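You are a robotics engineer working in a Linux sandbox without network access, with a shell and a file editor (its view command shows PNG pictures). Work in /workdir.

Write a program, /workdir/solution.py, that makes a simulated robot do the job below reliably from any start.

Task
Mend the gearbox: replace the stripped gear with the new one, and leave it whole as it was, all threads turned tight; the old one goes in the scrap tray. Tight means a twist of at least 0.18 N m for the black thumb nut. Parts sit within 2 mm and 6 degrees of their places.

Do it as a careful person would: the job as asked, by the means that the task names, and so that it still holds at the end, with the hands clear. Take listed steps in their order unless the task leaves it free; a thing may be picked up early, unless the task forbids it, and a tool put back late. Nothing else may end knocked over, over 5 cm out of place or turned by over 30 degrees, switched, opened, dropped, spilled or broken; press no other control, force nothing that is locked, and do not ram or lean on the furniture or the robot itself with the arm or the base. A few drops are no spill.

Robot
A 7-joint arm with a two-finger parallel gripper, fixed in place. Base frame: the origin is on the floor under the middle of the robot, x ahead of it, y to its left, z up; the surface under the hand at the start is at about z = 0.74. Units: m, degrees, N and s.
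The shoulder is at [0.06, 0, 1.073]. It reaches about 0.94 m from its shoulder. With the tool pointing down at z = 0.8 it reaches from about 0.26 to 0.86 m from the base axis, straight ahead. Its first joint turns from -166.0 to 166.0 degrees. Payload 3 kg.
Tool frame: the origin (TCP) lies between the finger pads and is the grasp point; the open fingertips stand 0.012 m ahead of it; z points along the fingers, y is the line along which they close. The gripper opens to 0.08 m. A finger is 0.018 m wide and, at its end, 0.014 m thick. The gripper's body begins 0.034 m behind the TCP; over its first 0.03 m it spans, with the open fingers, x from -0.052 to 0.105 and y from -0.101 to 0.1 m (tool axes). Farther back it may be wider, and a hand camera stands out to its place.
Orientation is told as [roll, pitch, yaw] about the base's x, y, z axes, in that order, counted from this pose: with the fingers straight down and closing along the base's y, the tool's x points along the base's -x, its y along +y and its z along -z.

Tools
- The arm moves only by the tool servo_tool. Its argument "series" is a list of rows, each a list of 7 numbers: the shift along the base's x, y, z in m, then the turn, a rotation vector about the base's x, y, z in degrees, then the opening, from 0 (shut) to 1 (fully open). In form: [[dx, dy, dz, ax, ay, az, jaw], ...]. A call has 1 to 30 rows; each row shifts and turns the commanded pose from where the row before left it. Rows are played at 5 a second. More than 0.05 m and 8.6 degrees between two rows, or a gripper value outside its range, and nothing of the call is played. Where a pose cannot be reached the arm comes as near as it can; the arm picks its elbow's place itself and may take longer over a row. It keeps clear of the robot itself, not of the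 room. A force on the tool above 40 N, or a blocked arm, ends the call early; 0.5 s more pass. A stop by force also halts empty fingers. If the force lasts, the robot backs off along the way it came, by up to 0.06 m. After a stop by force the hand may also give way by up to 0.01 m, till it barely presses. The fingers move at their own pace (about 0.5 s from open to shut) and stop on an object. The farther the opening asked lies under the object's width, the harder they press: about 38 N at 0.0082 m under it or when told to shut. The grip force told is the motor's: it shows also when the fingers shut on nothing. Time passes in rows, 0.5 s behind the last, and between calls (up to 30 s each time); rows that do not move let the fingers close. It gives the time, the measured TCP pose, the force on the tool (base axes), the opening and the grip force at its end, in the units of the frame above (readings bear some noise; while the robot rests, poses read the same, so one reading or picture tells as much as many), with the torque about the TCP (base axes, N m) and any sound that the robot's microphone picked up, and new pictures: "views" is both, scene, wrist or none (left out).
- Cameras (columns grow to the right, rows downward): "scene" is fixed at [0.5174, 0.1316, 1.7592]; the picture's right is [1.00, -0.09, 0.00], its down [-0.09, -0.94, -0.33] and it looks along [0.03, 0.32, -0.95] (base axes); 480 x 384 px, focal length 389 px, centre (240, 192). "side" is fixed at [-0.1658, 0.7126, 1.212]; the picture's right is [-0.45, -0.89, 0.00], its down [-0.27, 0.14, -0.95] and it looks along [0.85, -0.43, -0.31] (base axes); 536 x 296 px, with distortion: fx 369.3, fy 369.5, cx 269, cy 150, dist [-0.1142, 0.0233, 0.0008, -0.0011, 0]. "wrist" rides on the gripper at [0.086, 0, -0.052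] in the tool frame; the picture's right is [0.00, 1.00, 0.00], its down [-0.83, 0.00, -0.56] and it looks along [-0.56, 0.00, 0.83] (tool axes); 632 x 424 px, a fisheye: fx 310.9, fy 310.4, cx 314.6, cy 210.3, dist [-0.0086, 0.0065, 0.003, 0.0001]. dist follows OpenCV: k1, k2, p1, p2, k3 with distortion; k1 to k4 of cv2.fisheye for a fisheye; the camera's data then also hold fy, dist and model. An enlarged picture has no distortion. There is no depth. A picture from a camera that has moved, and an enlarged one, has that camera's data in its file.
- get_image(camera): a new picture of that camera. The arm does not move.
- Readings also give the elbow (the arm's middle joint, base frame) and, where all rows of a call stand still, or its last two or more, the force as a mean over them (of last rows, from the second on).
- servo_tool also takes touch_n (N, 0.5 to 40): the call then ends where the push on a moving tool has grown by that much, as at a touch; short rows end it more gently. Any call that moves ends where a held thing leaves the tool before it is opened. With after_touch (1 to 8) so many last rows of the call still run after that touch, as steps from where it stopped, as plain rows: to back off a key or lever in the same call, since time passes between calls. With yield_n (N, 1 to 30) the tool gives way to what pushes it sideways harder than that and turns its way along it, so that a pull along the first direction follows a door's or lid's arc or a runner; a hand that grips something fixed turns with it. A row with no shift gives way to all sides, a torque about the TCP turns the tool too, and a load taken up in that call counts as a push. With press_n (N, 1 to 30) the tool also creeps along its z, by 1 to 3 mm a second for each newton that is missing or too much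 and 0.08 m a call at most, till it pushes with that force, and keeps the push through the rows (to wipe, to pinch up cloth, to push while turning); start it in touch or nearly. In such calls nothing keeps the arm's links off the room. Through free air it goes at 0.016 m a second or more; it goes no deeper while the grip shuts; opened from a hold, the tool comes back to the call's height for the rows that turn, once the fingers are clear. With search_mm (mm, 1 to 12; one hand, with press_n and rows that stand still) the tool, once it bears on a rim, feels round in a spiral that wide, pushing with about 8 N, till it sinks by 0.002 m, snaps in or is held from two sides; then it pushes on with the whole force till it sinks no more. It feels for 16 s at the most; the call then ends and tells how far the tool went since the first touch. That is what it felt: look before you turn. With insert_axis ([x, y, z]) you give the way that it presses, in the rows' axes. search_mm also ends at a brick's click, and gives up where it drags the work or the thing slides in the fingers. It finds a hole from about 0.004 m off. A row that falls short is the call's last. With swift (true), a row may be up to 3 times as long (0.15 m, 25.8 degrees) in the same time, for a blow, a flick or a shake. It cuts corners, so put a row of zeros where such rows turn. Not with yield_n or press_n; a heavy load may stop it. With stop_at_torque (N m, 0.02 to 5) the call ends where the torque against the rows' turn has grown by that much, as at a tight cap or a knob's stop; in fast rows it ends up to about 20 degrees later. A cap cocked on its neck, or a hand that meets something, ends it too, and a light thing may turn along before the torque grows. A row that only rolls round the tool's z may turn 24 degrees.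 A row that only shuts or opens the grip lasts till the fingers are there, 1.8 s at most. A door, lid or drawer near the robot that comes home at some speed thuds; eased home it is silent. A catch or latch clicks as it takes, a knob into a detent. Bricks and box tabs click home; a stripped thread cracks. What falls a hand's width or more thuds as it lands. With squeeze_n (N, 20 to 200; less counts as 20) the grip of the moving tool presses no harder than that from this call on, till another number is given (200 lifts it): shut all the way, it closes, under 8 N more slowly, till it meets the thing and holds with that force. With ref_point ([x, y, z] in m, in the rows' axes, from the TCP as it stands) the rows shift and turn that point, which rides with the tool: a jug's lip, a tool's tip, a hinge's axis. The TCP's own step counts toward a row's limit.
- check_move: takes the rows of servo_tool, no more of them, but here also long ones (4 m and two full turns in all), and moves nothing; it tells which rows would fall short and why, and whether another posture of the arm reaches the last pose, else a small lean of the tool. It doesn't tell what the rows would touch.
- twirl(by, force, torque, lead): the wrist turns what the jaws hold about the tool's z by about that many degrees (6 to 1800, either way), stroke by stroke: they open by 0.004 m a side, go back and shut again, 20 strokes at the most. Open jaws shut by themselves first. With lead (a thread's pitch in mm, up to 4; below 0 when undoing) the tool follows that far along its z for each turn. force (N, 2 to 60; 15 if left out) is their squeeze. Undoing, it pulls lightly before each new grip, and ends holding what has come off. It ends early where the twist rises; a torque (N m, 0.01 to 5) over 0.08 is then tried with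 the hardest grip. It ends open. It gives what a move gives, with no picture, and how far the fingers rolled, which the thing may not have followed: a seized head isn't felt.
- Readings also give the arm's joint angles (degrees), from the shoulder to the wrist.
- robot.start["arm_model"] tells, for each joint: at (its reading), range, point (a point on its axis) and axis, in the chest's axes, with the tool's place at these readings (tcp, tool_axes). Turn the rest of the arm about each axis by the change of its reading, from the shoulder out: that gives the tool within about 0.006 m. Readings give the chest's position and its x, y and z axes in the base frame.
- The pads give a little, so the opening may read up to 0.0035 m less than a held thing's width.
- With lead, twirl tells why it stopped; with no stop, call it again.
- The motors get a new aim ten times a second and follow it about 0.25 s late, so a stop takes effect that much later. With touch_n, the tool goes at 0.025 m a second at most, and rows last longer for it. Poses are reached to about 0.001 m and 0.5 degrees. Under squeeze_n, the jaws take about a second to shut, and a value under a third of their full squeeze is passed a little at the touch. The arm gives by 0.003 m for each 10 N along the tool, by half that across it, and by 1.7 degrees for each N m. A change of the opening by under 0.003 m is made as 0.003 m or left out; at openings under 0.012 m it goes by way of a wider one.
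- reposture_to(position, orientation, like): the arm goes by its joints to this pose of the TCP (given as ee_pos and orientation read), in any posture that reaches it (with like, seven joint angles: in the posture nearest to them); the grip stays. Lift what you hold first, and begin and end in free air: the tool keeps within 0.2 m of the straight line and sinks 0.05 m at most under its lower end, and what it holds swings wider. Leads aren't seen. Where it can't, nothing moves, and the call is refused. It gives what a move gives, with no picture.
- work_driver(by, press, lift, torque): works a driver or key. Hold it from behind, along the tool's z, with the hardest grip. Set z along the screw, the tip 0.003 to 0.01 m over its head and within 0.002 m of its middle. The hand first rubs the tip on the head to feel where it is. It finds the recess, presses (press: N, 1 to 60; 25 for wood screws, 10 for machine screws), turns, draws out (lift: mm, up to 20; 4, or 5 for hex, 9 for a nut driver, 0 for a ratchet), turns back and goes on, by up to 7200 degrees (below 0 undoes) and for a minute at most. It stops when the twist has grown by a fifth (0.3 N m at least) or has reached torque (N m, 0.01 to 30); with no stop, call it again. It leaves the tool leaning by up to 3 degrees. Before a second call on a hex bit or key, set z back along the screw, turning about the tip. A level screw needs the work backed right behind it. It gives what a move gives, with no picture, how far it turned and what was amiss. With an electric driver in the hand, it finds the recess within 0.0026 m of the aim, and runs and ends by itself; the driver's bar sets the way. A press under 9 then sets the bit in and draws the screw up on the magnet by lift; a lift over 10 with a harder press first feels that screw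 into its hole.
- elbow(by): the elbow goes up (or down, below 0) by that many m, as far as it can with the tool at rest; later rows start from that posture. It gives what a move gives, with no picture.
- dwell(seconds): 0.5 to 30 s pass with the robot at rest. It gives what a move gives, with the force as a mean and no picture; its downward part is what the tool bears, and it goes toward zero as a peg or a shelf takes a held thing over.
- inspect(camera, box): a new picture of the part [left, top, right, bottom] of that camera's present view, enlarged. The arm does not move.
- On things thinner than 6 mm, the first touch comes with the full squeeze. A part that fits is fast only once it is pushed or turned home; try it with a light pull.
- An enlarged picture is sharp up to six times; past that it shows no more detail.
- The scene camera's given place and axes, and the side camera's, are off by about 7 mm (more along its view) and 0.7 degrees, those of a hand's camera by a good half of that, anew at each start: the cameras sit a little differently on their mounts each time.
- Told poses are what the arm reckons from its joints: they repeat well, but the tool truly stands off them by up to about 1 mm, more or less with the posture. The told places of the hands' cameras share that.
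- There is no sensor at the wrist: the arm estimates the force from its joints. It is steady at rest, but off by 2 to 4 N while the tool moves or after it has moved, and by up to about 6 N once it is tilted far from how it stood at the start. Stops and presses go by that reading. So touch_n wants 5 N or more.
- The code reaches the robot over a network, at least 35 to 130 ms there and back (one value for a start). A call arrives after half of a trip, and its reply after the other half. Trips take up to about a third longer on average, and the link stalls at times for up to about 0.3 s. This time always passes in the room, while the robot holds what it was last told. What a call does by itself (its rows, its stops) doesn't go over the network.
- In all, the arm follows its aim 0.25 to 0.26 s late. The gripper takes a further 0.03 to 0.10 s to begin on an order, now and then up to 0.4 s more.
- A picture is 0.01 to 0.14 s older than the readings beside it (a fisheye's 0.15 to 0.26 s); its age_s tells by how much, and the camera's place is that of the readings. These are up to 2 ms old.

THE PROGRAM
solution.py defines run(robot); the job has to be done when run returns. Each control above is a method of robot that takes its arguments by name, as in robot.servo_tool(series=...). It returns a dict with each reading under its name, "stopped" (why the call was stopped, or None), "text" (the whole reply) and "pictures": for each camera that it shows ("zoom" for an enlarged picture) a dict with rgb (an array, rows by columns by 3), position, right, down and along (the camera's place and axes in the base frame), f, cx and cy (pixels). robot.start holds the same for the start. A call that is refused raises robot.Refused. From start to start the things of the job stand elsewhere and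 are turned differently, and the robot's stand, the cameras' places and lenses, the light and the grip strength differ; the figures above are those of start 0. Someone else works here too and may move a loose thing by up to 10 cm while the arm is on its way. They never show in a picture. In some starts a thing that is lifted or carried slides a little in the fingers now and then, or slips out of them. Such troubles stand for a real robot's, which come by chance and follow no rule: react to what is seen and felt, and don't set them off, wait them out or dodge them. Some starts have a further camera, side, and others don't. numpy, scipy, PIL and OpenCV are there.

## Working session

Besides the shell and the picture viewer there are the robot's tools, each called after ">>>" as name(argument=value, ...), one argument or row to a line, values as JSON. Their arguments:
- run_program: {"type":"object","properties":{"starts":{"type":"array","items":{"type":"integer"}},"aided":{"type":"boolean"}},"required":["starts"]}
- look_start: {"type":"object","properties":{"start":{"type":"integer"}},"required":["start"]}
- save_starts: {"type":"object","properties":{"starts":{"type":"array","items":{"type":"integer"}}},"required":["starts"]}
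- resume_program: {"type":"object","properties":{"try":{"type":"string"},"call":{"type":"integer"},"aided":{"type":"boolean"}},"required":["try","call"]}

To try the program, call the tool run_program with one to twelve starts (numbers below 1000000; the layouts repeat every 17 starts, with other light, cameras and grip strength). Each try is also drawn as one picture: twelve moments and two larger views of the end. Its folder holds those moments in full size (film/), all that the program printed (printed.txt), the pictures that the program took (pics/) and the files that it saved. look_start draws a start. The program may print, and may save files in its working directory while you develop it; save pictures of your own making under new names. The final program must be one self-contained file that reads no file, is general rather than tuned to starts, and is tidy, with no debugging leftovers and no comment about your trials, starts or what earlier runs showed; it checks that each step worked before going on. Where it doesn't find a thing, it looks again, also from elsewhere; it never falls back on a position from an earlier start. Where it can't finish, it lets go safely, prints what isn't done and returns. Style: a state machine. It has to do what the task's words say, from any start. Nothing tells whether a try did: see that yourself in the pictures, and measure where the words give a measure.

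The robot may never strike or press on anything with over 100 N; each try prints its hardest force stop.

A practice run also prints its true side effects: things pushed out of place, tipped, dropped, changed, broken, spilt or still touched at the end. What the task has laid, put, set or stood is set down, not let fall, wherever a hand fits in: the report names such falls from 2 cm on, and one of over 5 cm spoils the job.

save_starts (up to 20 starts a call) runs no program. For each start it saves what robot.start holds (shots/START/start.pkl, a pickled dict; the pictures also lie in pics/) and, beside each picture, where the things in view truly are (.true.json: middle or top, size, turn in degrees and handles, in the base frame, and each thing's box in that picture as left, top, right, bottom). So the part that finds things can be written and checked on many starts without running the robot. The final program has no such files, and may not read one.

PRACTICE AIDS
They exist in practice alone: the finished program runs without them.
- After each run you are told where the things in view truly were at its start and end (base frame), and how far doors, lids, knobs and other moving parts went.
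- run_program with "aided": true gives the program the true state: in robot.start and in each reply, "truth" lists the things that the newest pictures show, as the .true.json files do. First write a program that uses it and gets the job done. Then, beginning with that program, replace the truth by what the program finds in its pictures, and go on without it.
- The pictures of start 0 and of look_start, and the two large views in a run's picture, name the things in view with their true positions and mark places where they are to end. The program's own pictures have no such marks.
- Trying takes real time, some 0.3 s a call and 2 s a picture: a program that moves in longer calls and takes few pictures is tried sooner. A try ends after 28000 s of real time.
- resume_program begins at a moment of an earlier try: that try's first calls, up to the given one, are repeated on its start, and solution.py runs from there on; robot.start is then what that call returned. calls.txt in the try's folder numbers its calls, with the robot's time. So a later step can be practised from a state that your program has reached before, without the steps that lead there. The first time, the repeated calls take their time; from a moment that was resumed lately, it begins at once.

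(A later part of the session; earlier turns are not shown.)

```bash
cd /workdir; cat src/00_head.py src/10_view.py src/20_shapes.py src/30_fit.py src/40_bench.py
```

```text
"""Mend the gearbox: take it apart, scrap the stripped gear, build it up with the new one.

Lengths are in metres and angles in degrees, in the robot's base frame unless said otherwise.
"""
from dataclasses import dataclass, field

import cv2
import numpy as np
from scipy import ndimage
from scipy.spatial.transform import Rotation

MM = 0.001
UP = np.array([0.0, 0.0, 1.0])


# ---------------------------------------------------------------------------------- geometry

def turn(vector):
    """Matrix of a rotation vector in degrees."""
    return Rotation.from_rotvec(np.asarray(vector, float), degrees=True).as_matrix()


def wrap(angle):
    return (angle + 180.0) % 360.0 - 180.0


def unit(vector):
    return vector / (np.linalg.norm(vector, axis=-1, keepdims=True) + 1e-12)


def heading(angle):
    return np.array([np.cos(np.radians(angle)), np.sin(np.radians(angle)), 0.0])


def bearing(vector):
    return float(np.degrees(np.arctan2(vector[1], vector[0])))


def apart(a, b):
    """Distance between two points as seen from above."""
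    return float(np.hypot(a[0] - b[0], a[1] - b[1]))


class Pose:
    """A rigid frame: its origin, and its axes as columns."""

    def __init__(self, origin=(0, 0, 0), axes=np.eye(3)):
        self.origin = np.array(origin, float)
        self.axes = np.array(axes, float)

    @classmethod
    def level(cls, origin, yaw=0.0):
        return cls(origin, turn([0, 0, yaw]))

    def __call__(self, points):
        return np.asarray(points, float) @ self.axes.T + self.origin

    def __matmul__(self, other):
        return Pose(self(other.origin), self.axes @ other.axes)

    def inverse(self):
        return Pose(-self.axes.T @ self.origin, self.axes.T)

    def local(self, points):
        return (np.asarray(points, float) - self.origin) @ self.axes

    def moved(self, step):
        """This frame after a shift and a turn (six numbers) in its own axes."""
        return self @ Pose(step[:3], turn(step[3:]))

    @property
    def yaw(self):
        return bearing(self.axes[:, 0])

    @property
    def tilt(self):
        return float(np.degrees(np.arccos(np.clip(self.axes[2, 2], -1, 1))))


# ---------------------------------------------------------------------------------- pictures

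class View:
    """One picture with its camera; `mount` is how the camera truly sits against its told place."""

    def __init__(self, picture, mount=np.zeros(6)):
        self.lens = {key: picture.get(key) for key in ("f", "fy", "cx", "cy", "dist", "model")}
        self.rgb = np.asarray(picture["rgb"])
        axes = np.column_stack([picture[key] for key in ("right", "down", "along")])
        self.told = Pose(picture["position"], Rotation.from_matrix(axes).as_matrix())
        self.camera = self.told.moved(mount)
        self.smoothed = {}

    def project(self, points, camera=None):
        x, y, z = np.moveaxis((camera or self.camera).local(points), -1, 0)
        lens, k = self.lens, self.lens["dist"]
        if lens["model"] == "fisheye":
            radius = np.hypot(x, y) + 1e-9
            angle = np.arctan2(radius, z)
            scale = angle * np.polyval([*k[::-1], 1.0], angle ** 2) / radius
        else:
            scale = 1.0 / np.maximum(z, 1e-4)
            if k is not None:
                square = np.minimum((x * x + y * y) * scale ** 2, 2.0)
                scale = scale * np.polyval([k[4], k[1], k[0], 1.0], square)
        return np.stack([lens["cx"] + lens["f"] * scale * x - 0.5,
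                         lens["cy"] + (lens["fy"] or lens["f"]) * scale * y - 0.5], -1)

    def shows(self, pixels, margin=2.0):
        size = np.array(self.rgb.shape[1::-1])
        return np.all((pixels > margin) & (pixels < size - 1 - margin), -1)

    def pixels_per_metre(self, point):
        return self.lens["f"] / np.linalg.norm(point - self.camera.origin)

    def shades(self, blur):
        """The smoothed logarithm of the colours, and the slope in it that is mere grain."""
        blur = round(blur, 1)
        if blur not in self.smoothed:
            shades = np.log(cv2.GaussianBlur(self.rgb.astype(np.float32), (0, 0), blur) + 12.0)
            grain = np.median(np.linalg.norm(np.diff(shades[::3], axis=1), axis=-1))
            self.smoothed[blur] = shades, 3.0 * float(grain) + 0.012 / blur
        return self.smoothed[blur]

    def edge_directions(self, blur):
        """Per pixel the direction across an edge, as a doubled angle; its length tells how clear it is."""
        fine = max(0.8, 0.6 * blur)
        shades, grain = self.shades(fine)
        gx, gy = (cv2.Sobel(shades, cv2.CV_32F, dx, 1 - dx) / 8 for dx in (1, 0))
        xx, xy, yy = (gx * gx).sum(-1), (gx * gy).sum(-1), (gy * gy).sum(-1)
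        directions = np.dstack([xx - yy, 2 * xy]) / (xx + yy + grain ** 2)[..., None]
        return cv2.GaussianBlur(directions, (0, 0), 0.6 * blur)


def sample(image, pixels):
    """The image at a two-dimensional array of pixel places; zero outside."""
    return cv2.remap(image, pixels.astype(np.float32), None, cv2.INTER_LINEAR)


# ---------------------------------------------------------------------------------- shapes

@dataclass(frozen=True)
class Prism:
    """An upright body in millimetres: a disc of this radius, drawn out by `stretch` each way."""
    radius: float
    low: float
    high: float
    x: float = 0.0
    y: float = 0.0
    stretch: tuple = (0.0, 0.0)

    def gap(self, points):
        """Level distance of points (in mm) from the outline; below zero inside."""
        beyond = np.abs(points[..., :2] - [self.x, self.y]) - self.stretch
        inside = np.minimum(beyond.max(-1), 0)
        return np.linalg.norm(np.maximum(beyond, 0), axis=-1) + inside - self.radius

    def holds(self, points):
        height = points[..., 2]
        return (self.gap(points) < -0.1) & (height > self.low + 0.1) & (height < self.high - 0.1)

    def rim(self, height, spacing):
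        """Short segments round the outline at a height."""
        quarter = np.linspace(0, np.pi / 2, max(3, int(1.6 * self.radius / spacing)) + 1)
        corners = []
        for k, sign in enumerate([(1, 1), (-1, 1), (-1, -1), (1, -1)]):
            angle = quarter + k * np.pi / 2
            arc = self.radius * np.column_stack([np.cos(angle), np.sin(angle)])
            corners.append(arc + np.multiply(sign, self.stretch) + [self.x, self.y])
        return ring(np.concatenate(corners), height, spacing)

    def flanks(self, eye, spacing):
        """Short segments along the two lines where a round body ends as seen from the eye."""
        towards = eye[:2] - [self.x, self.y]
        if any(self.stretch) or np.linalg.norm(towards) < 1.2 * self.radius:
            return np.zeros((0, 2, 3))
        swing = np.degrees(np.arccos(self.radius / np.linalg.norm(towards)))
        feet = [self.radius * heading(bearing(towards) + s) + [self.x, self.y, 0] for s in (swing, -swing)]
        return np.concatenate([line(foot + self.low * UP, foot + self.high * UP, spacing) for foot in feet])


def line(start, end, spacing):
    count = int(np.ceil(np.linalg.norm(end - start) / spacing - 1e-6))
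    points = np.linspace(start, end, count + 1)
    return np.stack([points[:-1], points[1:]], 1)


def ring(corners, height, spacing):
    corners = np.column_stack([corners, np.full(len(corners), height)])
    return np.concatenate([line(a, b, spacing) for a, b in zip(corners, np.roll(corners, -1, 0))])


def toothed(count, root, tip, height):
    """Segments round the teeth of a wheel."""
    angles = (np.arange(count)[:, None] + [-0.36, -0.12, 0.12, 0.36]).ravel() * 2 * np.pi / count
    radii = np.tile([root, tip, tip, root], count)
    return ring(radii[:, None] * np.column_stack([np.cos(angles), np.sin(angles)]), height, 5.0)


class Shape:
    """The edges of a thing, in millimetres from the middle of its underside."""

    def __init__(self, bodies, holes=(), spacing=1.0, wheel=None, teeth=0):
        self.bodies, self.spacing, self.teeth = list(bodies), spacing, teeth
        rims = [body.rim(z, spacing) for body in bodies for z in (body.low, body.high)]
        self.edges = np.concatenate(rims + [hole.rim(hole.high, spacing / 2) for hole in holes])
        self.solids = self.bodies + ([wheel] if wheel else [])
        self.tooth_edges = toothed(teeth, wheel.radius, wheel.radius + 2.25, wheel.high) if wheel else None
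        self.height = max(body.high for body in self.solids) * MM

    def outline(self, pose, eye, screens=(), teeth=False):
        """The segments seen from the eye, in the thing's frame (m); screens are (pose, prism) in the way."""
        eye = pose.local(eye) / MM
        pieces = [self.edges] + [body.flanks(eye, self.spacing) for body in self.bodies]
        segments = np.concatenate(pieces + ([self.tooth_edges] if teeth and self.teeth else []))
        middles = segments.mean(1)
        rays = middles[:, None] + np.geomspace(0.4, 80, 30)[:, None] * unit(eye - middles)[:, None]
        hidden = np.any([body.holds(rays) for body in self.solids], (0, 2))
        for frame, body in screens:
            hidden |= body.holds(frame.local(pose(rays * MM)) / MM).any(1)
        return segments[~hidden] * MM


STUDS = (-68.0, 68.0)
PINION_SHAFT, DOUBLE_SHAFT, OUTPUT_SHAFT = -39.0, -5.0, 29.6


def bore(height, x=0.0, radius=3.3):
    return Prism(radius, 0.0, height, x)


PLATE_BODY = Prism(12.0, 0.0, 8.0, stretch=(66.0, 5.0))
SHAFT_HOLES = [bore(8.0, x, 3.6) for x in (PINION_SHAFT, DOUBLE_SHAFT, OUTPUT_SHAFT)]
PLATE = Shape([PLATE_BODY], SHAFT_HOLES + [bore(8.0, x, 3.6) for x in STUDS], spacing=2.0)
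CLOSED_TOP = Shape([PLATE_BODY] + [Prism(12.6, 11.0, 22.0, x) for x in STUDS],
                   SHAFT_HOLES + [bore(22.0, x) for x in STUDS], spacing=2.0)
NUT = Shape([Prism(12.6, 3.0, 14.0)], [bore(14.0)])
SPACER = Shape([Prism(6.9, 0.0, 8.9)], [bore(9.0)], spacing=0.7)
GEAR = Shape([Prism(7.9, 8.0, 19.9)], [bore(20.0)], wheel=Prism(23.75, 0.0, 8.0), teeth=50)
DOUBLE = Shape([Prism(7.9, 15.0, 28.9)], [bore(29.0)], wheel=Prism(20.75, 9.0, 15.0), teeth=44)
TRAY_BODY = Prism(6.0, 0.0, 22.0, stretch=(46.5, 41.5))
TRAY = Shape([TRAY_BODY], [Prism(3.5, 0.0, 22.0, stretch=(46.5, 41.5))], spacing=3.0)

# The fixed part of the gearbox, from the middle of its plate's underside.
SHAFT_TOP, STUD_TOP = 6.0, 18.0
UPRIGHTS = ([Prism(3.0, -30.0, SHAFT_TOP, x) for x in (PINION_SHAFT, DOUBLE_SHAFT, OUTPUT_SHAFT)]
            + [Prism(3.0, 0.0, STUD_TOP, x) for x in STUDS] + [Prism(6.0, -30.0, 0.0, x) for x in STUDS]
            + [Prism(8.0, -30.0, -1.0, PINION_SHAFT)])
GEARBOX_BULK = [Prism(1.0, -50.0, -38.0, stretch=(105.0, 48.0)), Prism(8.0, -38.0, -22.0, stretch=(84.0, 24.0)),
                Prism(17.0, -22.0, 8.0, stretch=(64.0, 0.0))] + [Prism(13.0, 8.0, 22.0, x) for x in STUDS]


# ---------------------------------------------------------------------------------- fitting shapes

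def steps(reach, step):
    count = int(round(reach / step))
    return np.arange(-count, count + 1) * step


def seek(view, shape, poses, shifts, coarseness, screens=(), teeth=False):
    """The best of these poses, each tried at all shifts (base axes), as (score, pose)."""
    directions = view.edge_directions(max(1.0, coarseness * view.pixels_per_metre(poses[0].origin)))
    best = (-1.0, poses[0])
    for pose in poses:
        segments = pose(shape.outline(pose, view.camera.origin, screens, teeth))
        if len(segments) < 10:
            continue
        along = unit(np.diff(view.project(segments), axis=1)[:, 0])
        across = np.column_stack([along[:, 1] ** 2 - along[:, 0] ** 2, -2 * along[:, 0] * along[:, 1]])
        found = sample(directions, view.project(segments.mean(1) + shifts[:, None]))
        scores = np.einsum("snk,nk->s", found, across) / len(across)
        k = int(np.argmax(scores))
        if scores[k] > best[0]:
            best = (float(scores[k]), Pose(pose.origin + shifts[k], pose.axes))
    return best


def nearest_edges(view, ends, reach, blur):
    """For segments in pixels: their normals, how far along these an edge lies, and how clear it is."""
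    shades, grain = view.shades(blur)
    middles, span = ends.mean(1), ends[:, 1] - ends[:, 0]
    normals = unit(span)[:, ::-1] * [1, -1]
    step = max(0.5, blur / 2)
    offsets = steps(2.5 * reach + 2 * step, step)
    places = middles[:, None] + offsets[:, None] * normals[:, None]
    profile = np.mean([sample(shades, places + part * span[:, None]) for part in (-0.3, 0.0, 0.3)], 0)
    slope = np.linalg.norm(np.gradient(profile, step, axis=1), axis=-1)
    before, here, after = slope[:, :-2], slope[:, 1:-1], slope[:, 2:]
    clearness = here ** 2 / (here ** 2 + grain ** 2) * ((here >= before) & (here > after))
    merit = clearness * here ** 0.25 * np.exp(-0.5 * (offsets[1:-1] / reach) ** 2)
    rows, best = np.arange(len(ends)), merit.argmax(1)
    before, here, after = before[rows, best], here[rows, best], after[rows, best]
    fraction = np.clip((after - before) / (2 * (2 * here - before - after) + 1e-9), -0.5, 0.5)
    inside = view.shows(places[:, 0]) & view.shows(places[:, -1])
    return normals, offsets[best + 1] + fraction * step, clearness[rows, best] * inside, inside


@dataclass
class Fit:
    pose: Pose
    quality: float
    mount: np.ndarray = field(default_factory=lambda: np.zeros(6))


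def refine(views, shape, pose, spread, reaches, screens=(), teeth=False, mount=None, mount_spread=np.zeros(6)):
    """Draws the shape's edges onto those of the pictures.

    `spread` tells how far the pose may give in its own six freedoms, `reaches` how far from the
    outline an edge is looked for in each round. With `mount` the camera's seat is fitted as well.
    """
    spreads = np.concatenate([spread, mount_spread])
    free = np.flatnonzero(spreads)
    state = np.concatenate([np.zeros(6), np.zeros(6) if mount is None else mount])

    def camera(view, values):
        return view.camera if mount is None else view.told.moved(values[6:])

    def pixels(view, points, values):
        return view.project(pose.moved(values[:6])(points), camera(view, values))

    quality = 0.0
    for reach in reaches:
        slopes, misses, weights, agreeing = [], [], [], []
        for view in views:
            scale = view.pixels_per_metre(pose.origin)
            segments = shape.outline(pose.moved(state[:6]), camera(view, state).origin, screens, teeth)
            if len(segments) < 10:
                return Fit(pose, 0.0)
            width = max(1.0, reach * scale)
            normals, offsets, clearness, inside = nearest_edges(
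                view, pixels(view, segments, state), width, np.clip(0.15 * MM * scale, 0.8, 2.0))
            middles = segments.mean(1)
            now = pixels(view, middles, state)
            moves = [pixels(view, middles, state + 1e-3 * spreads * (np.arange(12) == k)) - now for k in free]
            slopes.append(1e3 * np.einsum("knd,nd->nk", moves, normals) / width)
            misses.append(offsets / width)
            weights.append(clearness)
            close = np.abs(offsets) < max(1.0, 0.3 * MM * scale)
            agreeing.append((clearness * close)[inside])
        slopes, misses, weights = (np.concatenate(part) for part in (slopes, misses, weights))
        change = np.zeros(len(free))
        for _ in range(4):
            trust = weights / (1 + (2 * (misses - slopes @ change)) ** 2)
            change = np.linalg.solve((slopes.T * trust) @ slopes + np.eye(len(free)),
                                     slopes.T @ (trust * misses) - state[free] / spreads[free])
        state[free] += change * spreads[free]
        agreeing = np.concatenate(agreeing)
        quality = float(agreeing.sum() / max(len(agreeing), 0.5 * len(misses)))
    return Fit(pose.moved(state[:6]), quality, state[6:])


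def match(view, shape, poses, shifts, spread, screens=(), coarseness=0.7 * MM):
    """Finds a shape near the given poses: a coarse search, then its edges, then its teeth."""
    _, pose = seek(view, shape, poses, shifts, coarseness, screens)
    fit = refine([view], shape, pose, spread, np.array([1.2, 0.8, 0.5, 0.4, 0.4]) * coarseness, screens)
    if shape.teeth:
        spins = [fit.pose.moved([0, 0, 0, 0, 0, a]) for a in np.arange(8) * 45.0 / shape.teeth]
        nudges = grid(fit.pose.axes[:, 0], steps(1.2 * MM, 0.3 * MM), fit.pose.axes[:, 1], steps(1.2 * MM, 0.3 * MM))
        _, pose = seek(view, shape, spins, nudges, 0.3 * MM, screens, teeth=True)
        fit = refine([view], shape, pose, [*spread[:5], 3.0], np.array([0.6, 0.4, 0.3, 0.3]) * MM, screens, True)
    return fit


def grid(first, along_first, second, along_second):
    """Shifts on a grid spanned by two directions."""
    return (np.multiply.outer(along_first, first)[:, None] + np.multiply.outer(along_second, second)).reshape(-1, 3)


# ---------------------------------------------------------------------------------- the bench from above

EAST, NORTH = np.eye(3)[:2]
BENCH_HEIGHT = 0.74
PLATE_SEAT = 0.050                      # the plate's underside over the bench


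def logs(colours):
    return np.log(np.asarray(colours, np.float32) + 8.0)


def red_bars(view, shoulder):
    """Level poses of what may be the gearbox's red plate in a wide picture, with their misfits."""
    cell, height = 0.003, BENCH_HEIGHT + PLATE_SEAT + 0.008
    axis = steps(0.95, cell)
    points = (grid(NORTH, axis, EAST, axis) + [*shoulder[:2], height]).reshape(len(axis), len(axis), 3)
    pixels = view.project(points)
    seen = view.shows(pixels) & (view.camera.local(points)[..., 2] > 0.1)
    if seen.sum() < 100:
        return []
    colours = logs(sample(view.rgb, pixels))
    redness = colours[..., 0] - colours[..., 1]
    redness -= np.median(redness[seen])
    bars = []
    for level in (0.45, 0.65, 0.85):
        labels, count = ndimage.label(ndimage.binary_closing(seen & (redness > level)))
        for k in np.flatnonzero(np.bincount(labels.ravel(), minlength=count + 1)[1:] > 150):
            spots = points[labels == k + 1][:, :2]
            middle, sides, angle = cv2.minAreaRect(spots.astype(np.float32))
            misfit = abs(max(sides) - 0.135) / 0.035 + abs(min(sides) - 0.036) / 0.02
            if misfit < 1.8:
                yaw = angle + (0.0 if sides[0] > sides[1] else 90.0)
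                bars.append((misfit, Pose.level([*middle, height - 0.008], yaw)))
    return bars


class Chart:
    """The bench round the gearbox from above: redness, yellowness and brightness against bare wood."""

    CELL = 0.002
    AXIS = steps(0.44, CELL)

    def __init__(self, frame):
        self.frame = frame
        size = len(self.AXIS)
        self.points = frame(grid(NORTH, self.AXIS, EAST, self.AXIS)).reshape(size, size, 3)
        self.tints = np.zeros((size, size, 3), np.float32)
        self.seen = np.zeros((size, size), bool)
        self.eyes = self.points + 9.0 * UP

    def add(self, view, carried=None):
        """Enters a wrist picture; `carried` are points of a thing in the hand that blocks the view."""
        pixels, rays = view.project(self.points), view.camera.local(self.points)
        shown = view.shows(pixels) & (unit(rays)[..., 2] > 0.45) & (rays[..., 1] < 0.2 * rays[..., 2])
        if carried is not None:
            blocked = np.zeros(view.rgb.shape[:2], np.uint8)
            cv2.fillConvexPoly(blocked, cv2.convexHull(view.project(carried).astype(np.int32)), 255)
            shown &= sample(cv2.dilate(blocked, np.ones((31, 31))), pixels) == 0
        colours = logs(cv2.GaussianBlur(sample(cv2.GaussianBlur(view.rgb, (0, 0), 0.8), pixels), (0, 0), 0.7))
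        red, green, blue = np.moveaxis(colours, -1, 0)
        tints = np.dstack([red - green, green - blue, green])
        x, y, _ = np.moveaxis(self.points - view.camera.origin, -1, 0)
        tints -= np.median(tints[shown & (np.hypot(x, y) < 0.35)], 0)
        terms = np.dstack([np.ones_like(x), x, y, x * x, x * y, y * y])
        for slack in (1.0, 0.7, 0.6):
            bare = shown & np.all(np.abs(tints) < slack * np.array([0.08, 0.1, 0.4]), -1)
            tints -= terms @ np.linalg.lstsq(terms[bare][::5], tints[bare][::5], rcond=None)[0]
        nearer = shown & (np.linalg.norm(rays, axis=-1) < np.linalg.norm(self.points - self.eyes, axis=-1))
        self.tints[nearer], self.eyes[nearer] = tints[nearer], view.camera.origin
        self.seen |= nearer

    def raised(self, height):
        """For each cell, the point at this height over the bench that the camera saw in its place."""
        rays = self.eyes - self.points
        return self.points + rays * (height / rays[..., 2:])

    def covered(self, pose, body, margin):
        """The cells that a body hides."""
        hidden = np.zeros_like(self.seen)
        for height in np.linspace(body.low, body.high, 3) * MM + pose.origin[2] - self.frame.origin[2]:
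            hidden |= body.gap(pose.local(self.raised(height)) / MM) < margin / MM
        return hidden

    def patches(self, colour, height, ignored):
        """Patches of a colour as (level pose on the bench, length, width), taking them to be this high."""
        mask = ndimage.binary_closing(colour(*np.moveaxis(self.tints, -1, 0)) & self.seen & ~ignored)
        labels, count = ndimage.label(ndimage.binary_opening(ndimage.binary_fill_holes(mask), iterations=2))
        raised, found = self.raised(height), []
        for k in range(1, count + 1):
            middle, sides, angle = cv2.minAreaRect(raised[labels == k][:, :2].astype(np.float32))
            yaw = angle + (0.0 if sides[0] > sides[1] else 90.0)
            found.append((Pose.level([*middle, self.frame.origin[2]], yaw), max(sides), min(sides)))
        return found

    def clutter(self, known):
        """Heights for all that is neither bare bench nor among the known cells.

        Small things count as low; the leaflet and the walls, which are wide and pale, rise steeply.
        """
        red, yellow, bright = np.moveaxis(ndimage.median_filter(self.tints, (3, 3, 1)), -1, 0)
        pale = ndimage.binary_opening((yellow < -0.1) & (bright > -0.6) & ~known, iterations=2)
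        odd = (np.abs(red) > 0.1) | (np.abs(yellow) > 0.13) | (bright < -0.7)
        odd = ndimage.binary_opening(odd & ~known, np.ones((2, 2))) | pale
        labels, _ = ndimage.label(ndimage.binary_closing(odd, iterations=2))
        wide = np.flatnonzero(np.bincount(labels[pale], minlength=1) * self.CELL ** 2 > 0.004)
        tall = np.isin(labels, wide[wide > 0])
        depth = ndimage.distance_transform_edt(tall | ~self.seen) * self.CELL
        return np.where(tall, np.minimum(0.005 + 2.0 * depth, 0.28), 0.045 * odd).astype(np.float32)


class Terrain:
    """How high things stand on the bench, for keeping the hand clear of them."""

    MARGINS = (0.002, 0.008, 0.016)

    def __init__(self, chart, clutter, bodies):
        self.frame = chart.frame
        self.heights = clutter.copy()
        for pose, body in bodies:
            top = pose.origin[2] + body.high * MM - self.frame.origin[2]
            inside = body.gap(pose.local(chart.points) / MM) < 0
            self.heights[inside] = np.maximum(self.heights[inside], top)
        self.room = ndimage.distance_transform_edt(chart.seen & (self.heights == 0)) * Chart.CELL
        self.widened = [cv2.dilate(self.heights, cv2.getStructuringElement(
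            cv2.MORPH_ELLIPSE, (2 * round(margin / Chart.CELL) + 1,) * 2)) for margin in self.MARGINS]

    def cells(self, points):
        local = self.frame.local(points)
        index = np.clip(np.round((local[..., :2] - Chart.AXIS[0]) / Chart.CELL), 0, len(Chart.AXIS) - 1).astype(int)
        return (index[..., 1], index[..., 0]), local[..., 2]

    def crowding(self, points):
        """A cost that grows as points come near things, and steeply as they run into them."""
        cells, height = self.cells(points)
        depths = [np.max((tops[cells] + margin - height) * (tops[cells] > 0))
                  for tops, margin in zip(self.widened, self.MARGINS)]
        return float(np.clip(depths, 0, [1.0, 0.01, 0.01]) @ [4000.0, 600.0, 150.0])

    def lift_needed(self, points, least):
        """How much higher points have to be to pass over things, and at `least` so high over the bench."""
        cells, height = self.cells(points)
        return float(np.max(np.maximum(self.widened[-1][cells] + 0.008, least) - height))

    def room_at(self, points):
        return self.room[self.cells(points)[0]]
```

```bash
cd /workdir; ls runs/015_start2 | head -100 | tr '\n' ' '; wc runs/015_start2/log.txt; head -c 3000 runs/015_start2/log.txt
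```

```text
calls.txt d001_chart.pkl d002_look.pkl d003_hand.pkl d004_look.pkl d005_hand.pkl d006_look.pkl d007_hand.pkl d008_look.pkl d009_hand.pkl d010_look.pkl d011_hand.pkl d012_look.pkl d013_hand.pkl d014_look.pkl d015_chart.pkl d016_hand.pkl d017_look.pkl d018_chart.pkl d019_hand.pkl d020_look.pkl d021_chart.pkl d022_look.pkl d023_hand.pkl d024_look.pkl d025_chart.pkl d026_hand.pkl d027_look.pkl d028_chart.pkl d029_hand.pkl d030_look.pkl d031_chart.pkl d032_hand.pkl d033_look.pkl d034_look.pkl d035_look.pkl d036_chart.pkl d037_look.pkl d038_hand.pkl d039_look.pkl d040_look.pkl d041_hand.pkl d042_look.pkl d043_look.pkl d044_hand.pkl d045_hand.pkl d046_look.pkl d047_look.pkl d048_hand.pkl d049_look.pkl d050_look.pkl d051_hand.pkl d052_look.pkl d053_look.pkl d054_look.pkl d055_hand.pkl d056_look.pkl film film.png log.txt pics printed.txt solution.py   4328 101118 571821 runs/015_start2/log.txt
   # STATE find_gearbox left thumb nut
1 inspect {'camera': 'scene', 'box': [143, 142, 273, 272]}
   # coarse [0.1305 0.6472 0.7753] -0.537 0.863
   # STATE measure_gearbox left thumb nut
2 servo {'n': 1} 1.6 [0.3677, 0.3168, 1.0238] [-0.1, 0.0, -0.1] F [-0.04, 0.0, 0.0] Mz 0.0 w 0.08 0.1 j 45 0 45 e1.40 
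3 repos {'position': [0.1066120142614543, 0.4284804727256294, 1.01], 'orientation': [0.0, 0.0, 133.77830846059658], 'like': [83.77830846059658, 0.0, 0.0, 120.0, 0.0, 60.0, -50.0]} 4.7 [0.1068, 0.4289, 1.0103] [0.3, 0.1, 133.8] F [0.8, -0.1, -0.9] Mz -0.05 w 0.08 0.0 j 80 3 -51 e1.40 
4 servo {'n': 10} 7.3 [0.1272, 0.6167, 0.9495] [-0.2, -0.1, 73.9] F [-0.16, 0.29, -2.0] Mz -0.03 w 0.08 0.1 j 82 1 10 e1.34 
5 inspect {'camera': 'wrist', 'box': [168, 28, 474, 334]}
6 servo {'n': 9} 10.6 [0.1122, 0.6422, 0.8617] [-0.5, 0.2, 23.8] F [1.07, -0.31, -0.06] Mz 0.03 w 0.08 0.0 j 89 -4 59 e1.30 
7 inspect {'camera': 'wrist', 'box': [130, 38, 504, 412]}
8 servo {'n': 12} 14.5 [0.0441, 0.6423, 0.8623] [-0.6, -0.1, 103.9] F [1.01, 0.69, -2.33] Mz 0.02 w 0.08 0.1 j 82 10 -6 e1.30 
9 inspect {'camera': 'wrist', 'box': [33, 18, 405, 390]}
10 servo {'n': 21} 20.1 [0.112, 0.6429, 0.8623] [-0.1, 0.0, -106.2] F [0.34, 0.96, -1.25] Mz -0.05 w 0.08 0.1 j 52 36 -150 e1.28 
11 inspect {'camera': 'wrist', 'box': [128, 35, 502, 409]}
12 servo {'n': 12} 24.0 [0.1798, 0.6431, 0.8626] [-0.3, -0.1, 180.0] F [0.05, 0.44, 0.82] Mz -0.07 w 0.08 0.0 j 58 23 -88 e1.28 
13 inspect {'camera': 'wrist', 'box': [154, 104, 474, 424]}
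14 servo {'n': 5} 26.4 [0.1122, 0.6426, 0.8622] [-0.3, -0.1, -180.0] F [0.01, -0.45, 0.37] Mz 0.02 w 0.08 0.0 j 63 23 -82 e1.29 
15 inspect {'camera': 'wrist', 'box': [127, 35, 501, 409]}
   # calib [0.113  0.6397 0.7876] -0.205 [-0.0001 -0.0019 -0.0018  0.1761 -0.346   0.0827] 0.733
16 servo {'n': 3} 28.7 [0.1248, 0.6392, 0.8251] [-0.4, -0.1, -180.0] F [1.1, 0.8, -1.5] Mz -0.06 w 0.0 33.7 j 63 21 -82 e1.28 
17 servo {'touch_n': 6.0, 'n': 9} 30.4 [0.125, 0.6393, 0.8099] [-0.3, 0.0, -179.9] F [-1.0, -2.1, 2.3] Mz 0.05 w 0.0 34.6 j 64 21 -82 e1.27 stopped in row 6: TOUCH
   # calib [0.113  0.6397 0.7899] -0.202 [-0.0002 -0.0006 -0.0037  0.1722 -0.3405  0.0815] 0.732
18 servo {'n': 2} 31.8 [0.1251, 0.6387, 0.8494] [-0.4, 0.0, -179.9] F [0.4, -0.4, -1.7] Mz 0.24 w 0.0 34.0 j 62 23 -83 e1.29 
   # STATE survey left thumb nut
19 servo {'n': 1} 33.0 [0.125, 0.639, 0.8502] [-0.4, 0.0, -179.9] F [-0.37, -0.22, -0.92] Mz 0.17 w 0.08 0.0 j 62 23 -83 e1.29 
20 servo {'n': 2} 34.0 [0.1243, 0.6389, 0.8803] [-0.4, 0.0, -179.9] F [0.8, -1.5, -3.2] Mz 0.02 w 0.08 0.1 j 61 24 -84 e1.30 
21 servo {'n': 14} 37.4 [0.1424, 0.439, 1.0191] [-0.1, -0.3, 89.8] F [1.87, -0.29, -1.71] Mz 0.18 w 0.08 0.1 j 56 22 -15 e1.40 
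22 get_image {'camera': 'wrist'}
23 servo {'n': 7} 39.7 [0.1424, 0.6394, 1.0194] [-0.1, -0.2, 89.8] F [-0.23, 0.53, 0.11] Mz -0.15 w 0.08 0.0 j 62 22 -1 e1.34 
24 get_image {'camera': 'wrist'}
   # patch new gear [ 0.0523 -0.1172 -0.05  ] [0.0506 0.0485] 0.19
   # p
```

```bash
cd /workdir; grep -n '^   #' runs/015_start2/log.txt | cut -c1-170 | head -230
```

```text
1:   # STATE find_gearbox left thumb nut
3:   # coarse [0.1305 0.6472 0.7753] -0.537 0.863
4:   # STATE measure_gearbox left thumb nut
19:   # calib [0.113  0.6397 0.7876] -0.205 [-0.0001 -0.0019 -0.0018  0.1761 -0.346   0.0827] 0.733
22:   # calib [0.113  0.6397 0.7899] -0.202 [-0.0002 -0.0006 -0.0037  0.1722 -0.3405  0.0815] 0.732
24:   # STATE survey left thumb nut
31:   # patch new gear [ 0.0523 -0.1172 -0.05  ] [0.0506 0.0485] 0.19
32:   # patch new gear [ 0.0945  0.221  -0.05  ] [0.0151 0.0137] 2.08
33:   # patch scrap tray [ 0.1886  0.0725 -0.05  ] [0.1122 0.1006] 0.247
35:   # STATE choose left thumb nut
36:   # STATE unscrew left thumb nut
39:   # look left thumb nut [-0.5103 -0.1724  0.    ] [0.0445 0.6397 0.7979] 0.873
83:   # pull 2.2 -0.84
85:   # STATE choose left thumb nut
86:   # STATE park left thumb nut
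87:   # plan [-0.13   -0.12   -0.0355] roll -75.0 lean 0.0 stretch 0.452 crowd 0.0
90:   # hand left thumb nut [-2.6289 -0.0781 -0.3997] [-2.6289 -0.0781 14.1003] [-0.0061  0.0024 -1.    ] 0.911
94:   # park gap -0.0
97:   # STATE choose left thumb nut
98:   # STATE unscrew right thumb nut
101:   # look right thumb nut [-0.4882  0.1692  0.    ] [0.1805 0.6396 0.7979] 0.849
145:   # pull 2.1 -3.74
147:   # STATE choose right thumb nut
148:   # STATE park right thumb nut
149:   # plan [ 0.2    -0.03   -0.0355] roll -165.0 lean 0.0 stretch 0.582 crowd 0.0
152:   # hand right thumb nut [-1.6373 -0.1874  3.8461] [-1.6373 -0.1874 18.3461] [-0.0175 -0.0017 -0.9998] 0.956
156:   # park gap -0.046
159:   # STATE choose right thumb nut
160:   # STATE take_off top plate
163:   # look top plate [-0.1242  0.0147  0.    ] [0.1129 0.6397 0.7899] 0.813
170:   # STATE choose top plate
171:   # STATE park top plate
172:   # plan [-0.0603 -0.19   -0.0361] roll -89.132 lean 0.3 stretch 0.379 crowd 0.0
175:   # hand top plate [-0.3479  0.1094  0.4156] [-0.1523  0.1094 14.3168] [ 0.0114 -0.0005 -0.9999] 0.713
179:   # park gap -0.818
182:   # STATE choose top plate
183:   # STATE take_off double gear
186:   # look double gear [-0.6648 -0.0621  0.    ] [0.1073 0.6396 0.7599] 0.819
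193:   # STATE choose double gear
194:   # STATE park double gear
195:   # plan [ 0.1504 -0.11   -0.0205] roll -105.037 lean 0.0 stretch 0.488 crowd 0.0
198:   # hand double gear [ 0.7631  0.3401 -0.2706] [ 0.3883  0.3401 29.2294] [-0.0263 -0.0023 -0.9997] 0.82
202:   # park gap 0.57
205:   # STATE choose double gear
206:   # STATE take_off spacer
209:   # look spacer [-0.2019  0.0047  0.    ] [0.1424 0.6396 0.7799] 0.946
217:   # STATE choose spacer
218:   # STATE park spacer
219:   # plan [ 0.1105 -0.1699 -0.0369] roll -120.056 lean 0.0 stretch 0.424 crowd 0.0
222:   # hand spacer [-1.7133 -0.0535  1.2259] [-2.27   -0.0535 14.324 ] [-0.0225  0.0003 -0.9997] 0.973
226:   # park gap -0.869
229:   # STATE choose spacer
230:   # STATE take_off stripped gear
233:   # look stripped gear [-0.1856 -0.2561  0.    ] [0.1424 0.6393 0.7599] 0.678
240:   # STATE choose stripped gear
241:   # STATE scrap stripped gear
242:   # plan [ 0.1884  0.0725 -0.0241] roll -104.991 lean 0.0 stretch 0.671 crowd 0.0
245:   # hand stripped gear [ 0.3119 -0.0362 -0.2004] [ 0.4547 -0.0362 21.5993] [-0.016  -0.0033 -0.9999] 0.752
248:   # look scrap tray [-4.5671 -2.4423  0.    ] [0.2972 0.709  0.7399] 0.389
250:   # STATE survey stripped gear
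256:   # patch left thumb nut [ 0.1132 -0.1705 -0.05  ] [0.0152 0.0152] 0.816
257:   # patch left thumb nut [-0.1294 -0.1193 -0.05  ] [0.0276 0.0211] 0.37
258:   # patch left thumb nut [ 0.1524 -0.1097 -0.05  ] [0.045  0.0434] 1.442
259:   # patch left thumb nut [ 0.2018 -0.0298 -0.05  ] [0.0291 0.0249] 0.233
260:   # patch right thumb nut [ 0.1132 -0.1705 -0.05  ] [0.0152 0.0152] 0.816
261:   # patch right thumb nut [-0.1294 -0.1193 -0.05  ] [0.0276 0.0211] 0.37
262:   # patch right thumb nut [ 0.1524 -0.1097 -0.05  ] [0.045  0.0434] 1.442
263:   # patch right thumb nut [ 0.2018 -0.0298 -0.05  ] [0.0291 0.0249] 0.233
264:   # patch top plate [-0.0609 -0.1892 -0.05  ] [0.1581 0.0356] 0.106
265:   # patch double gear [ 0.1113 -0.1733 -0.05  ] [0.0149 0.0149] 1.809
266:   # patch double gear [-0.1258 -0.1186 -0.05  ] [0.027  0.0206] 1.474
267:   # patch double gear [ 0.149  -0.1069 -0.05  ] [0.0457 0.0436] 0.138
268:   # patch double gear [ 0.1979 -0.0311 -0.05  ] [0.0284 0.0244] 1.258
269:   # patch spacer [ 0.1143 -0.1701 -0.05  ] [0.0098 0.0084] 0.521
270:   # patch new gear [ 0.0523 -0.1172 -0.05  ] [0.0506 0.0485] 0.189
271:   # patch scrap tray [ 0.1886  0.0725 -0.05  ] [0.1122 0.1006] 0.248
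273:   # STATE choose stripped gear
274:   # STATE scrap stripped gear
275:   # plan [ 0.1883  0.0724 -0.024 ] roll -104.98 lean 0.0 stretch 0.671 crowd 0.0
278:   # hand stripped gear [-0.4404  0.3713  0.3596] [ 0.0143  0.3351 21.9588] [-0.0163 -0.0038 -0.9999] 0.696
281:   # look scrap tray [-4.4963 -2.5967  0.    ] [0.2973 0.7089 0.7399] 0.393
283:   # STATE survey stripped gear
289:   # patch left thumb nut [ 0.1132 -0.1705 -0.05  ] [0.0152 0.0152] 0.816
290:   # patch left thumb nut [-0.1305 -0.1209 -0.05  ] [0.0245 0.0239] 0.163
291:   # patch left thumb nut [ 0.1514 -0.1097 -0.05  ] [0.0434 0.0431] 1.315
292:   # patch left thumb nut [ 0.2018 -0.0288 -0.05  ] [0.0277 0.0263] 0.128
293:   # patch right thumb nut [ 0.1132 -0.1705 -0.05  ] [0.0152 0.0152] 0.816
294:   # patch right thumb nut [-0.1305 -0.1209 -0.05  ] [0.0245 0.0239] 0.163
295:   # patch right thumb nut [ 0.1514 -0.1097 -0.05  ] [0.0434 0.0431] 1.315
296:   # patch right thumb nut [ 0.2018 -0.0288 -0.05  ] [0.0277 0.0263] 0.128
297:   # patch top plate [-0.0609 -0.1892 -0.05  ] [0.1581 0.0356] 0.106
298:   # patch double gear [ 0.1113 -0.1733 -0.05  ] [0.0149 0.0149] 1.809
299:   # patch double gear [-0.1269 -0.1202 -0.05  ] [0.0239 0.0233] 1.319
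300:   # patch double gear [ 0.1486 -0.1115 -0.05  ] [0.0469 0.0421] 0.227
301:   # patch double gear [ 0.1979 -0.0302 -0.05  ] [0.0271 0.0257] 1.18
302:   # patch spacer [ 0.1139 -0.1706 -0.05  ] [0.0084 0.0084] 0.521
303:   # patch new gear [ 0.0523 -0.1172 -0.05  ] [0.0506 0.0485] 0.189
304:   # patch scrap tray [ 0.1876  0.0725 -0.05  ] [0.1102 0.1006] 0.207
306:   # STATE choose stripped gear
307:   # STATE scrap stripped gear
308:   # plan [ 0.1878  0.0728 -0.0236] roll -105.005 lean 0.0 stretch 0.671 crowd 0.0
311:   # hand stripped gear [ 0.2585 -0.6216  2.8487] [ 0.2728 -0.2865 24.8075] [-0.0112 -0.0012 -0.9999] 0.757
314:   # look scrap tray [-3.7422 -2.2232  0.    ] [0.2971 0.7093 0.7399] 0.408
316:   # STATE survey stripped gear
319:   # SETBACK the arm was stopped: stopped in row 4: the held thing left the tool; the commanded pose is now the measured one
320:   # STATE recover stripped gear
323:   # STATE choose stripped gear
324:   # STATE search stripped gear
331:   # patch left thumb nut [ 0.1127 -0.1701 -0.05  ] [0.0152 0.0138] 0.921
332:   # patch left thumb nut [-0.1306 -0.1203 -0.05  ] [0.0235 0.0235] 0.187
333:   # patch left thumb nut [ 0.1514 -0.1087 -0.05  ] [0.0431 0.0414] 1.294
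334:   # patch left thumb nut [ 0.2004 -0.0283 -0.05  ] [0.0291 0.0263] 0.233
335:   # patch right thumb nut [ 0.1127 -0.1701 -0.05  ] [0.0152 0.0138] 0.921
336:   # patch right thumb nut [-0.1306 -0.1203 -0.05  ] [0.0235 0.0235] 0.187
337:   # patch right thumb nut [ 0.1514 -0.1087 -0.05  ] [0.0431 0.0414] 1.294
338:   # patch right thumb nut [ 0.2004 -0.0283 -0.05  ] [0.0291 0.0263] 0.233
339:   # patch top plate [-0.0609 -0.1892 -0.05  ] [0.1581 0.0356] 0.106
340:   # patch double gear [ 0.1108 -0.1728 -0.05  ] [0.0149 0.0135] 1.888
341:   # patch double gear [-0.1269 -0.1196 -0.05  ] [0.023 0.023] 1.337
342:   # patch double gear [ 0.1486 -0.1106 -0.05  ] [0.045  0.0421] 0.227
343:   # patch double gear [ 0.1965 -0.0297 -0.05  ] [0.0284 0.0257] 1.18
344:   # patch spacer [ 0.1144 -0.1701 -0.05  ] [0.0098 0.0084] 0.521
345:   # patch stripped gear [ 0.1125 -0.1716 -0.05  ] [0.0206 0.0178] 1.857
346:   # patch stripped gear [-0.3513 -0.0822 -0.05  ] [0.0407 0.0233] 1.561
347:   # patch stripped gear [-0.2649 -0.0812 -0.05  ] [0.0737 0.0252] 1.455
348:   # patch stripped gear [-0.3115 -0.0822 -0.05  ] [0.0055 0.0055] 2.528
349:   # patch stripped gear [ 0.161  -0.0172 -0.05  ] [0.0521 0.0521] 0.008
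350:   # patch stripped gear [-0.3367 -0.0356 -0.05  ] [0.0082 0.0082] 2.379
351:   # patch stripped gear [-0.0651  0.1875 -0.05  ] [0.0055 0.0055] 2.528
352:   # patch new gear [ 0.0523 -0.1172 -0.05  ] [0.0506 0.0485] 0.189
353:   # patch scrap tray [ 0.1886  0.0725 -0.05  ] [0.1122 0.1006] 0.248
355:   # STATE choose stripped gear
356:   # STATE fetch stripped gear
357:   # plan [ 0.161  -0.0172 -0.028 ] roll -105.0 lean 0.0 stretch 0.579 crowd 1.5
360:   # look stripped gear [-0.1241  1.3153  0.    ] [0.2738 0.6232 0.7399] 0.642
362:   # plan [ 0.1608 -0.0159 -0.028 ] roll -105.0 lean 0.0 stretch 0.58 crowd 1.5
368:   # STATE choose stripped gear
369:   # STATE scrap stripped gear
370:   # plan [ 0.1883  0.0725 -0.0245] roll -104.979 lean 0.0 stretch 0.671 crowd 0.0
373:   # hand stripped gear [-1.1617  0.4963 -0.1573] [-0.9019  0.4963 21.2436] [-0.0061 -0.0021 -1.    ] 0.623
376:   # look scrap tray [-4.7935 -2.1223  0.    ] [0.297  0.7094 0.7399] 0.413
378:   # STATE survey stripped gear
384:   # patch left thumb nut [ 0.1132 -0.1695 -0.05  ] [0.0166 0.0138] 0.921
385:   # patch left thumb nut [-0.1304 -0.1195 -0.05  ] [0.0254 0.0229] 0.238
386:   # patch left thumb nut [ 0.1504 -0.1076 -0.05  ] [0.0429 0.0429] 1.282
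387:   # patch left thumb nut [ 0.2028 -0.0288 -0.05  ] [0.0263 0.0249] 0.082
388:   # patch right thumb nut [ 0.1132 -0.1695 -0.05  ] [0.0166 0.0138] 0.921
389:   # patch right thumb nut [-0.1304 -0.1195 -0.05  ] [0.0254 0.0229] 0.238
390:   # patch right thumb nut [ 0.1504 -0.1076 -0.05  ] [0.0429 0.0429] 1.282
391:   # patch right thumb nut [ 0.2028 -0.0288 -0.05  ] [0.0263 0.0249] 0.082
392:   # patch top plate [-0.0609 -0.1892 -0.05  ] [0.1581 0.0356] 0.106
393:   # patch double gear [ 0.1113 -0.1723 -0.05  ] [0.0162 0.0135] 1.888
394:   # patch double gear [-0.1267 -0.1188 -0.05  ] [0.0249 0.0223] 1.376
395:   # patch double gear [ 0.147 -0.108 -0.05 ] [0.044  0.0427] 0.194
396:   # patch double gear [ 0.1989 -0.0301 -0.05  ] [0.0257 0.0244] 1.258
397:   # patch spacer [ 0.1144 -0.1701 -0.05  ] [0.0098 0.0084] 0.521
398:   # patch new gear [ 0.0523 -0.1172 -0.05  ] [0.0506 0.0485] 0.189
399:   # patch scrap tray [ 0.1886  0.0725 -0.05  ] [0.1122 0.1006] 0.248
401:   # STATE choose stripped gear
402:   # STATE scrap stripped gear
403:   # plan [ 0.1896  0.0729 -0.0246] roll -105.061 lean 0.0 stretch 0.672 crowd 0.0
406:   # hand stripped gear [ 2.3895 -0.2982 -0.997 ] [ 1.4876  0.1981 20.2466] [-0.0138  0.0035 -0.9999] 0.75
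409:   # look scrap tray [-4.5498 -1.8856  0.    ] [0.2973 0.7096 0.7399] 0.389
411:   # STATE survey stripped gear
417:   # patch left thumb nut [ 0.1132 -0.1705 -0.05  ] [0.0152 0.0152] 0.816
418:   # patch left thumb nut [-0.1306 -0.1201 -0.05  ] [0.0252 0.0223] 0.279
419:   # patch left thumb nut [ 0.1504 -0.1087 -0.05  ] [0.045  0.0414] 1.442
420:   # patch left thumb nut [ 0.2028 -0.0288 -0.05  ] [0.0263 0.0249] 0.082
421:   # patch right thumb nut [ 0.1132 -0.1705 -0.05  ] [0.0152 0.0152] 0.816
422:   # patch right thumb nut [-0.1306 -0.1201 -0.05  ] [0.0252 0.0223] 0.279
423:   # patch right thumb nut [ 0.1504 -0.1087 -0.05  ] [0.045  0.0414] 1.442
424:   # patch right thumb nut [ 0.2028 -0.0288 -0.05  ] [0.0263 0.0249] 0.082
425:   # patch top plate [-0.0609 -0.1892 -0.05  ] [0.1581 0.0356] 0.106
426:   # patch double gear [ 0.1113 -0.1732 -0.05  ] [0.0149 0.0149] 1.809
427:   # patch double gear [-0.127  -0.1194 -0.05  ] [0.0246 0.0218] 1.406
428:   # patch double gear [ 0.1486 -0.1074 -0.05  ] [0.0449 0.0434] 0.154
429:   # patch double gear [ 0.1989 -0.0302 -0.05  ] [0.0257 0.0244] 1.258
430:   # patch spacer [ 0.1144 -0.1701 -0.05  ] [0.0098 0.0084] 0.521
431:   # patch new gear [ 0.0523 -0.1172 -0.05  ] [0.0506 0.0485] 0.19
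432:   # patch scrap tray [ 0.1886  0.0725 -0.05  ] [0.1122 0.1006] 0.248
434:   # STATE choose stripped gear
435:   # STATE scrap stripped gear
436:   # plan [ 0.1873  0.0728 -0.0254] roll -104.896 lean 0.0 stretch 0.671 crowd 0.0
439:   # hand stripped gear [-0.3389 -0.3076 -0.0122] [ 1.1487 -0.1095 20.2344] [-0.0105  0.0027 -0.9999] 0.756
442:   # look scrap tray [-4.7588 -1.7593  0.    ] [0.2971 0.7098 0.7399] 0.385
444:   # STATE survey stripped gear
450:   # patch left thumb nut [ 0.1127 -0.17   -0.05  ] [0.0152 0.0138] 0.921
451:   # patch left thumb nut [-0.1301 -0.1208 -0.05  ] [0.0249 0.0235] 0.186
452:   # patch left thumb nut [ 0.1515 -0.1078 -0.05  ] [0.044  0.0417] 1.364
453:   # patch left thumb nut [ 0.2023 -0.0303 -0.05  ] [0.0291 0.0235] 0.233
454:   # patch right thumb nut [ 0.1127 -0.17   -0.05  ] [0.0152 0.0138] 0.921
455:   # patch right thumb nut [-0.1301 -0.1208 -0.05  ] [0.0249 0.0235] 0.186
456:   # patch right thumb nut [ 0.1515 -0.1078 -0.05  ] [0.044  0.0417] 1.364
457:   # patch right thumb nut [ 0.2023 -0.0303 -0.05  ] [0.0291 0.0235] 0.233
458:   # patch top plate [-0.0609 -0.1892 -0.05  ] [0.1581 0.0356] 0.106
459:   # patch double gear [ 0.1108 -0.1727 -0.05  ] [0.0149 0.0135] 1.888
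460:   # patch double gear [-0.1265 -0.1201 -0.05  ] [0.0244 0.023 ] 1.337
461:   # patch double gear [ 0.1484 -0.1084 -0.05  ] [0.0426 0.0419] 0.236
462:   # patch double gear [ 0.1984 -0.0316 -0.05  ] [0.0284 0.023 ] 1.337
463:   # patch spacer [ 0.1144 -0.1701 -0.05  ] [0.0098 0.0084] 0.521
464:   # patch new gear [ 0.0523 -0.1172 -0.05  ] [0.0506 0.0485] 0.189
465:   # patch scrap tray [ 0.1886  0.0725 -0.05  ] [0.1122 0.1006] 0.248
467:   # STATE choose stripped gear
468:   # STATE scrap stripped gear
469:   # plan [ 0.1875  0.0725 -0.0255] roll -104.925 lean 0.0 stretch 0.671 crowd 0.0
472:   # hand stripped gear [0.4669 0.2228 6.0283] [ 1.6156  0.1133 26.2627] [-0.0137  0.0011 -0.9999] 0.742
475:   # look scrap tray [-4.8114 -1.8626  0.    ] [0.297  0.7097 0.7399] 0.452
477:   # plan [ 0.1823  0.0708 -0.0194] roll -104.888 lean 0.0 stretch 0.667 crowd 0.0
480:   # tray gap 0.882
485:   # look stripped gear [-1.3968  0.0276  0.    ] [0.296  0.7101 0.7439] 0.605
487:   # in tray [ 0.0011 -0.0004  0.004 ]
488:   # STATE choose stripped gear
489:   # STATE fetch new gear
490:   # plan [ 0.0523 -0.1172 -0.028 ] roll -60.0 lean 0.0 stretch 0.457 crowd 0.0
493:   # look new gear [-0.5833  2.3218  0.    ] [0.1643 0.5246 0.7399] 0.697
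495:   # plan [ 0.0517 -0.1149 -0.028 ] roll -60.0 lean 0.0 stretch 0.459 crowd 0.0
501:   # SETBACK the arm was stopped: stopped in row 4: the held thing left the tool; the commanded pose is now the measured one
502:   # STATE recover new gear
505:   # STATE choose new gear
506:   # STATE search new gear
513:   # patch left thumb nut [ 0.1132 -0.1705 -0.05  ] [0.0152 0.0152] 0.816
514:   # patch left thumb nut [-0.1308 -0.1202 -0.05  ] [0.0251 0.0225] 0.262
515:   # patch left thumb nut [ 0.1504 -0.1077 -0.05  ] [0.0431 0.0429] 1.296
516:   # patch left thumb nut [ 0.2028 -0.0288 -0.05  ] [0.0263 0.0249] 0.082
517:   # patch right thumb nut [ 0.1132 -0.1705 -0.05  ] [0.0152 0.0152] 0.816
518:   # patch right thumb nut [-0.1308 -0.1202 -0.05  ] [0.0251 0.0225] 0.262
519:   # patch right thumb nut [ 0.1504 -0.1077 -0.05  ] [0.0431 0.0429] 1.296
520:   # patch right thumb nut [ 0.2028 -0.0288 -0.05  ] [0.0263 0.0249] 0.082
521:   # patch top plate [-0.0609 -0.1892 -0.05  ] [0.1581 0.0356] 0.106
522:   # patch double gear [ 0.1113 -0.1732 -0.05  ] [0.0149 0.0149] 1.809
```

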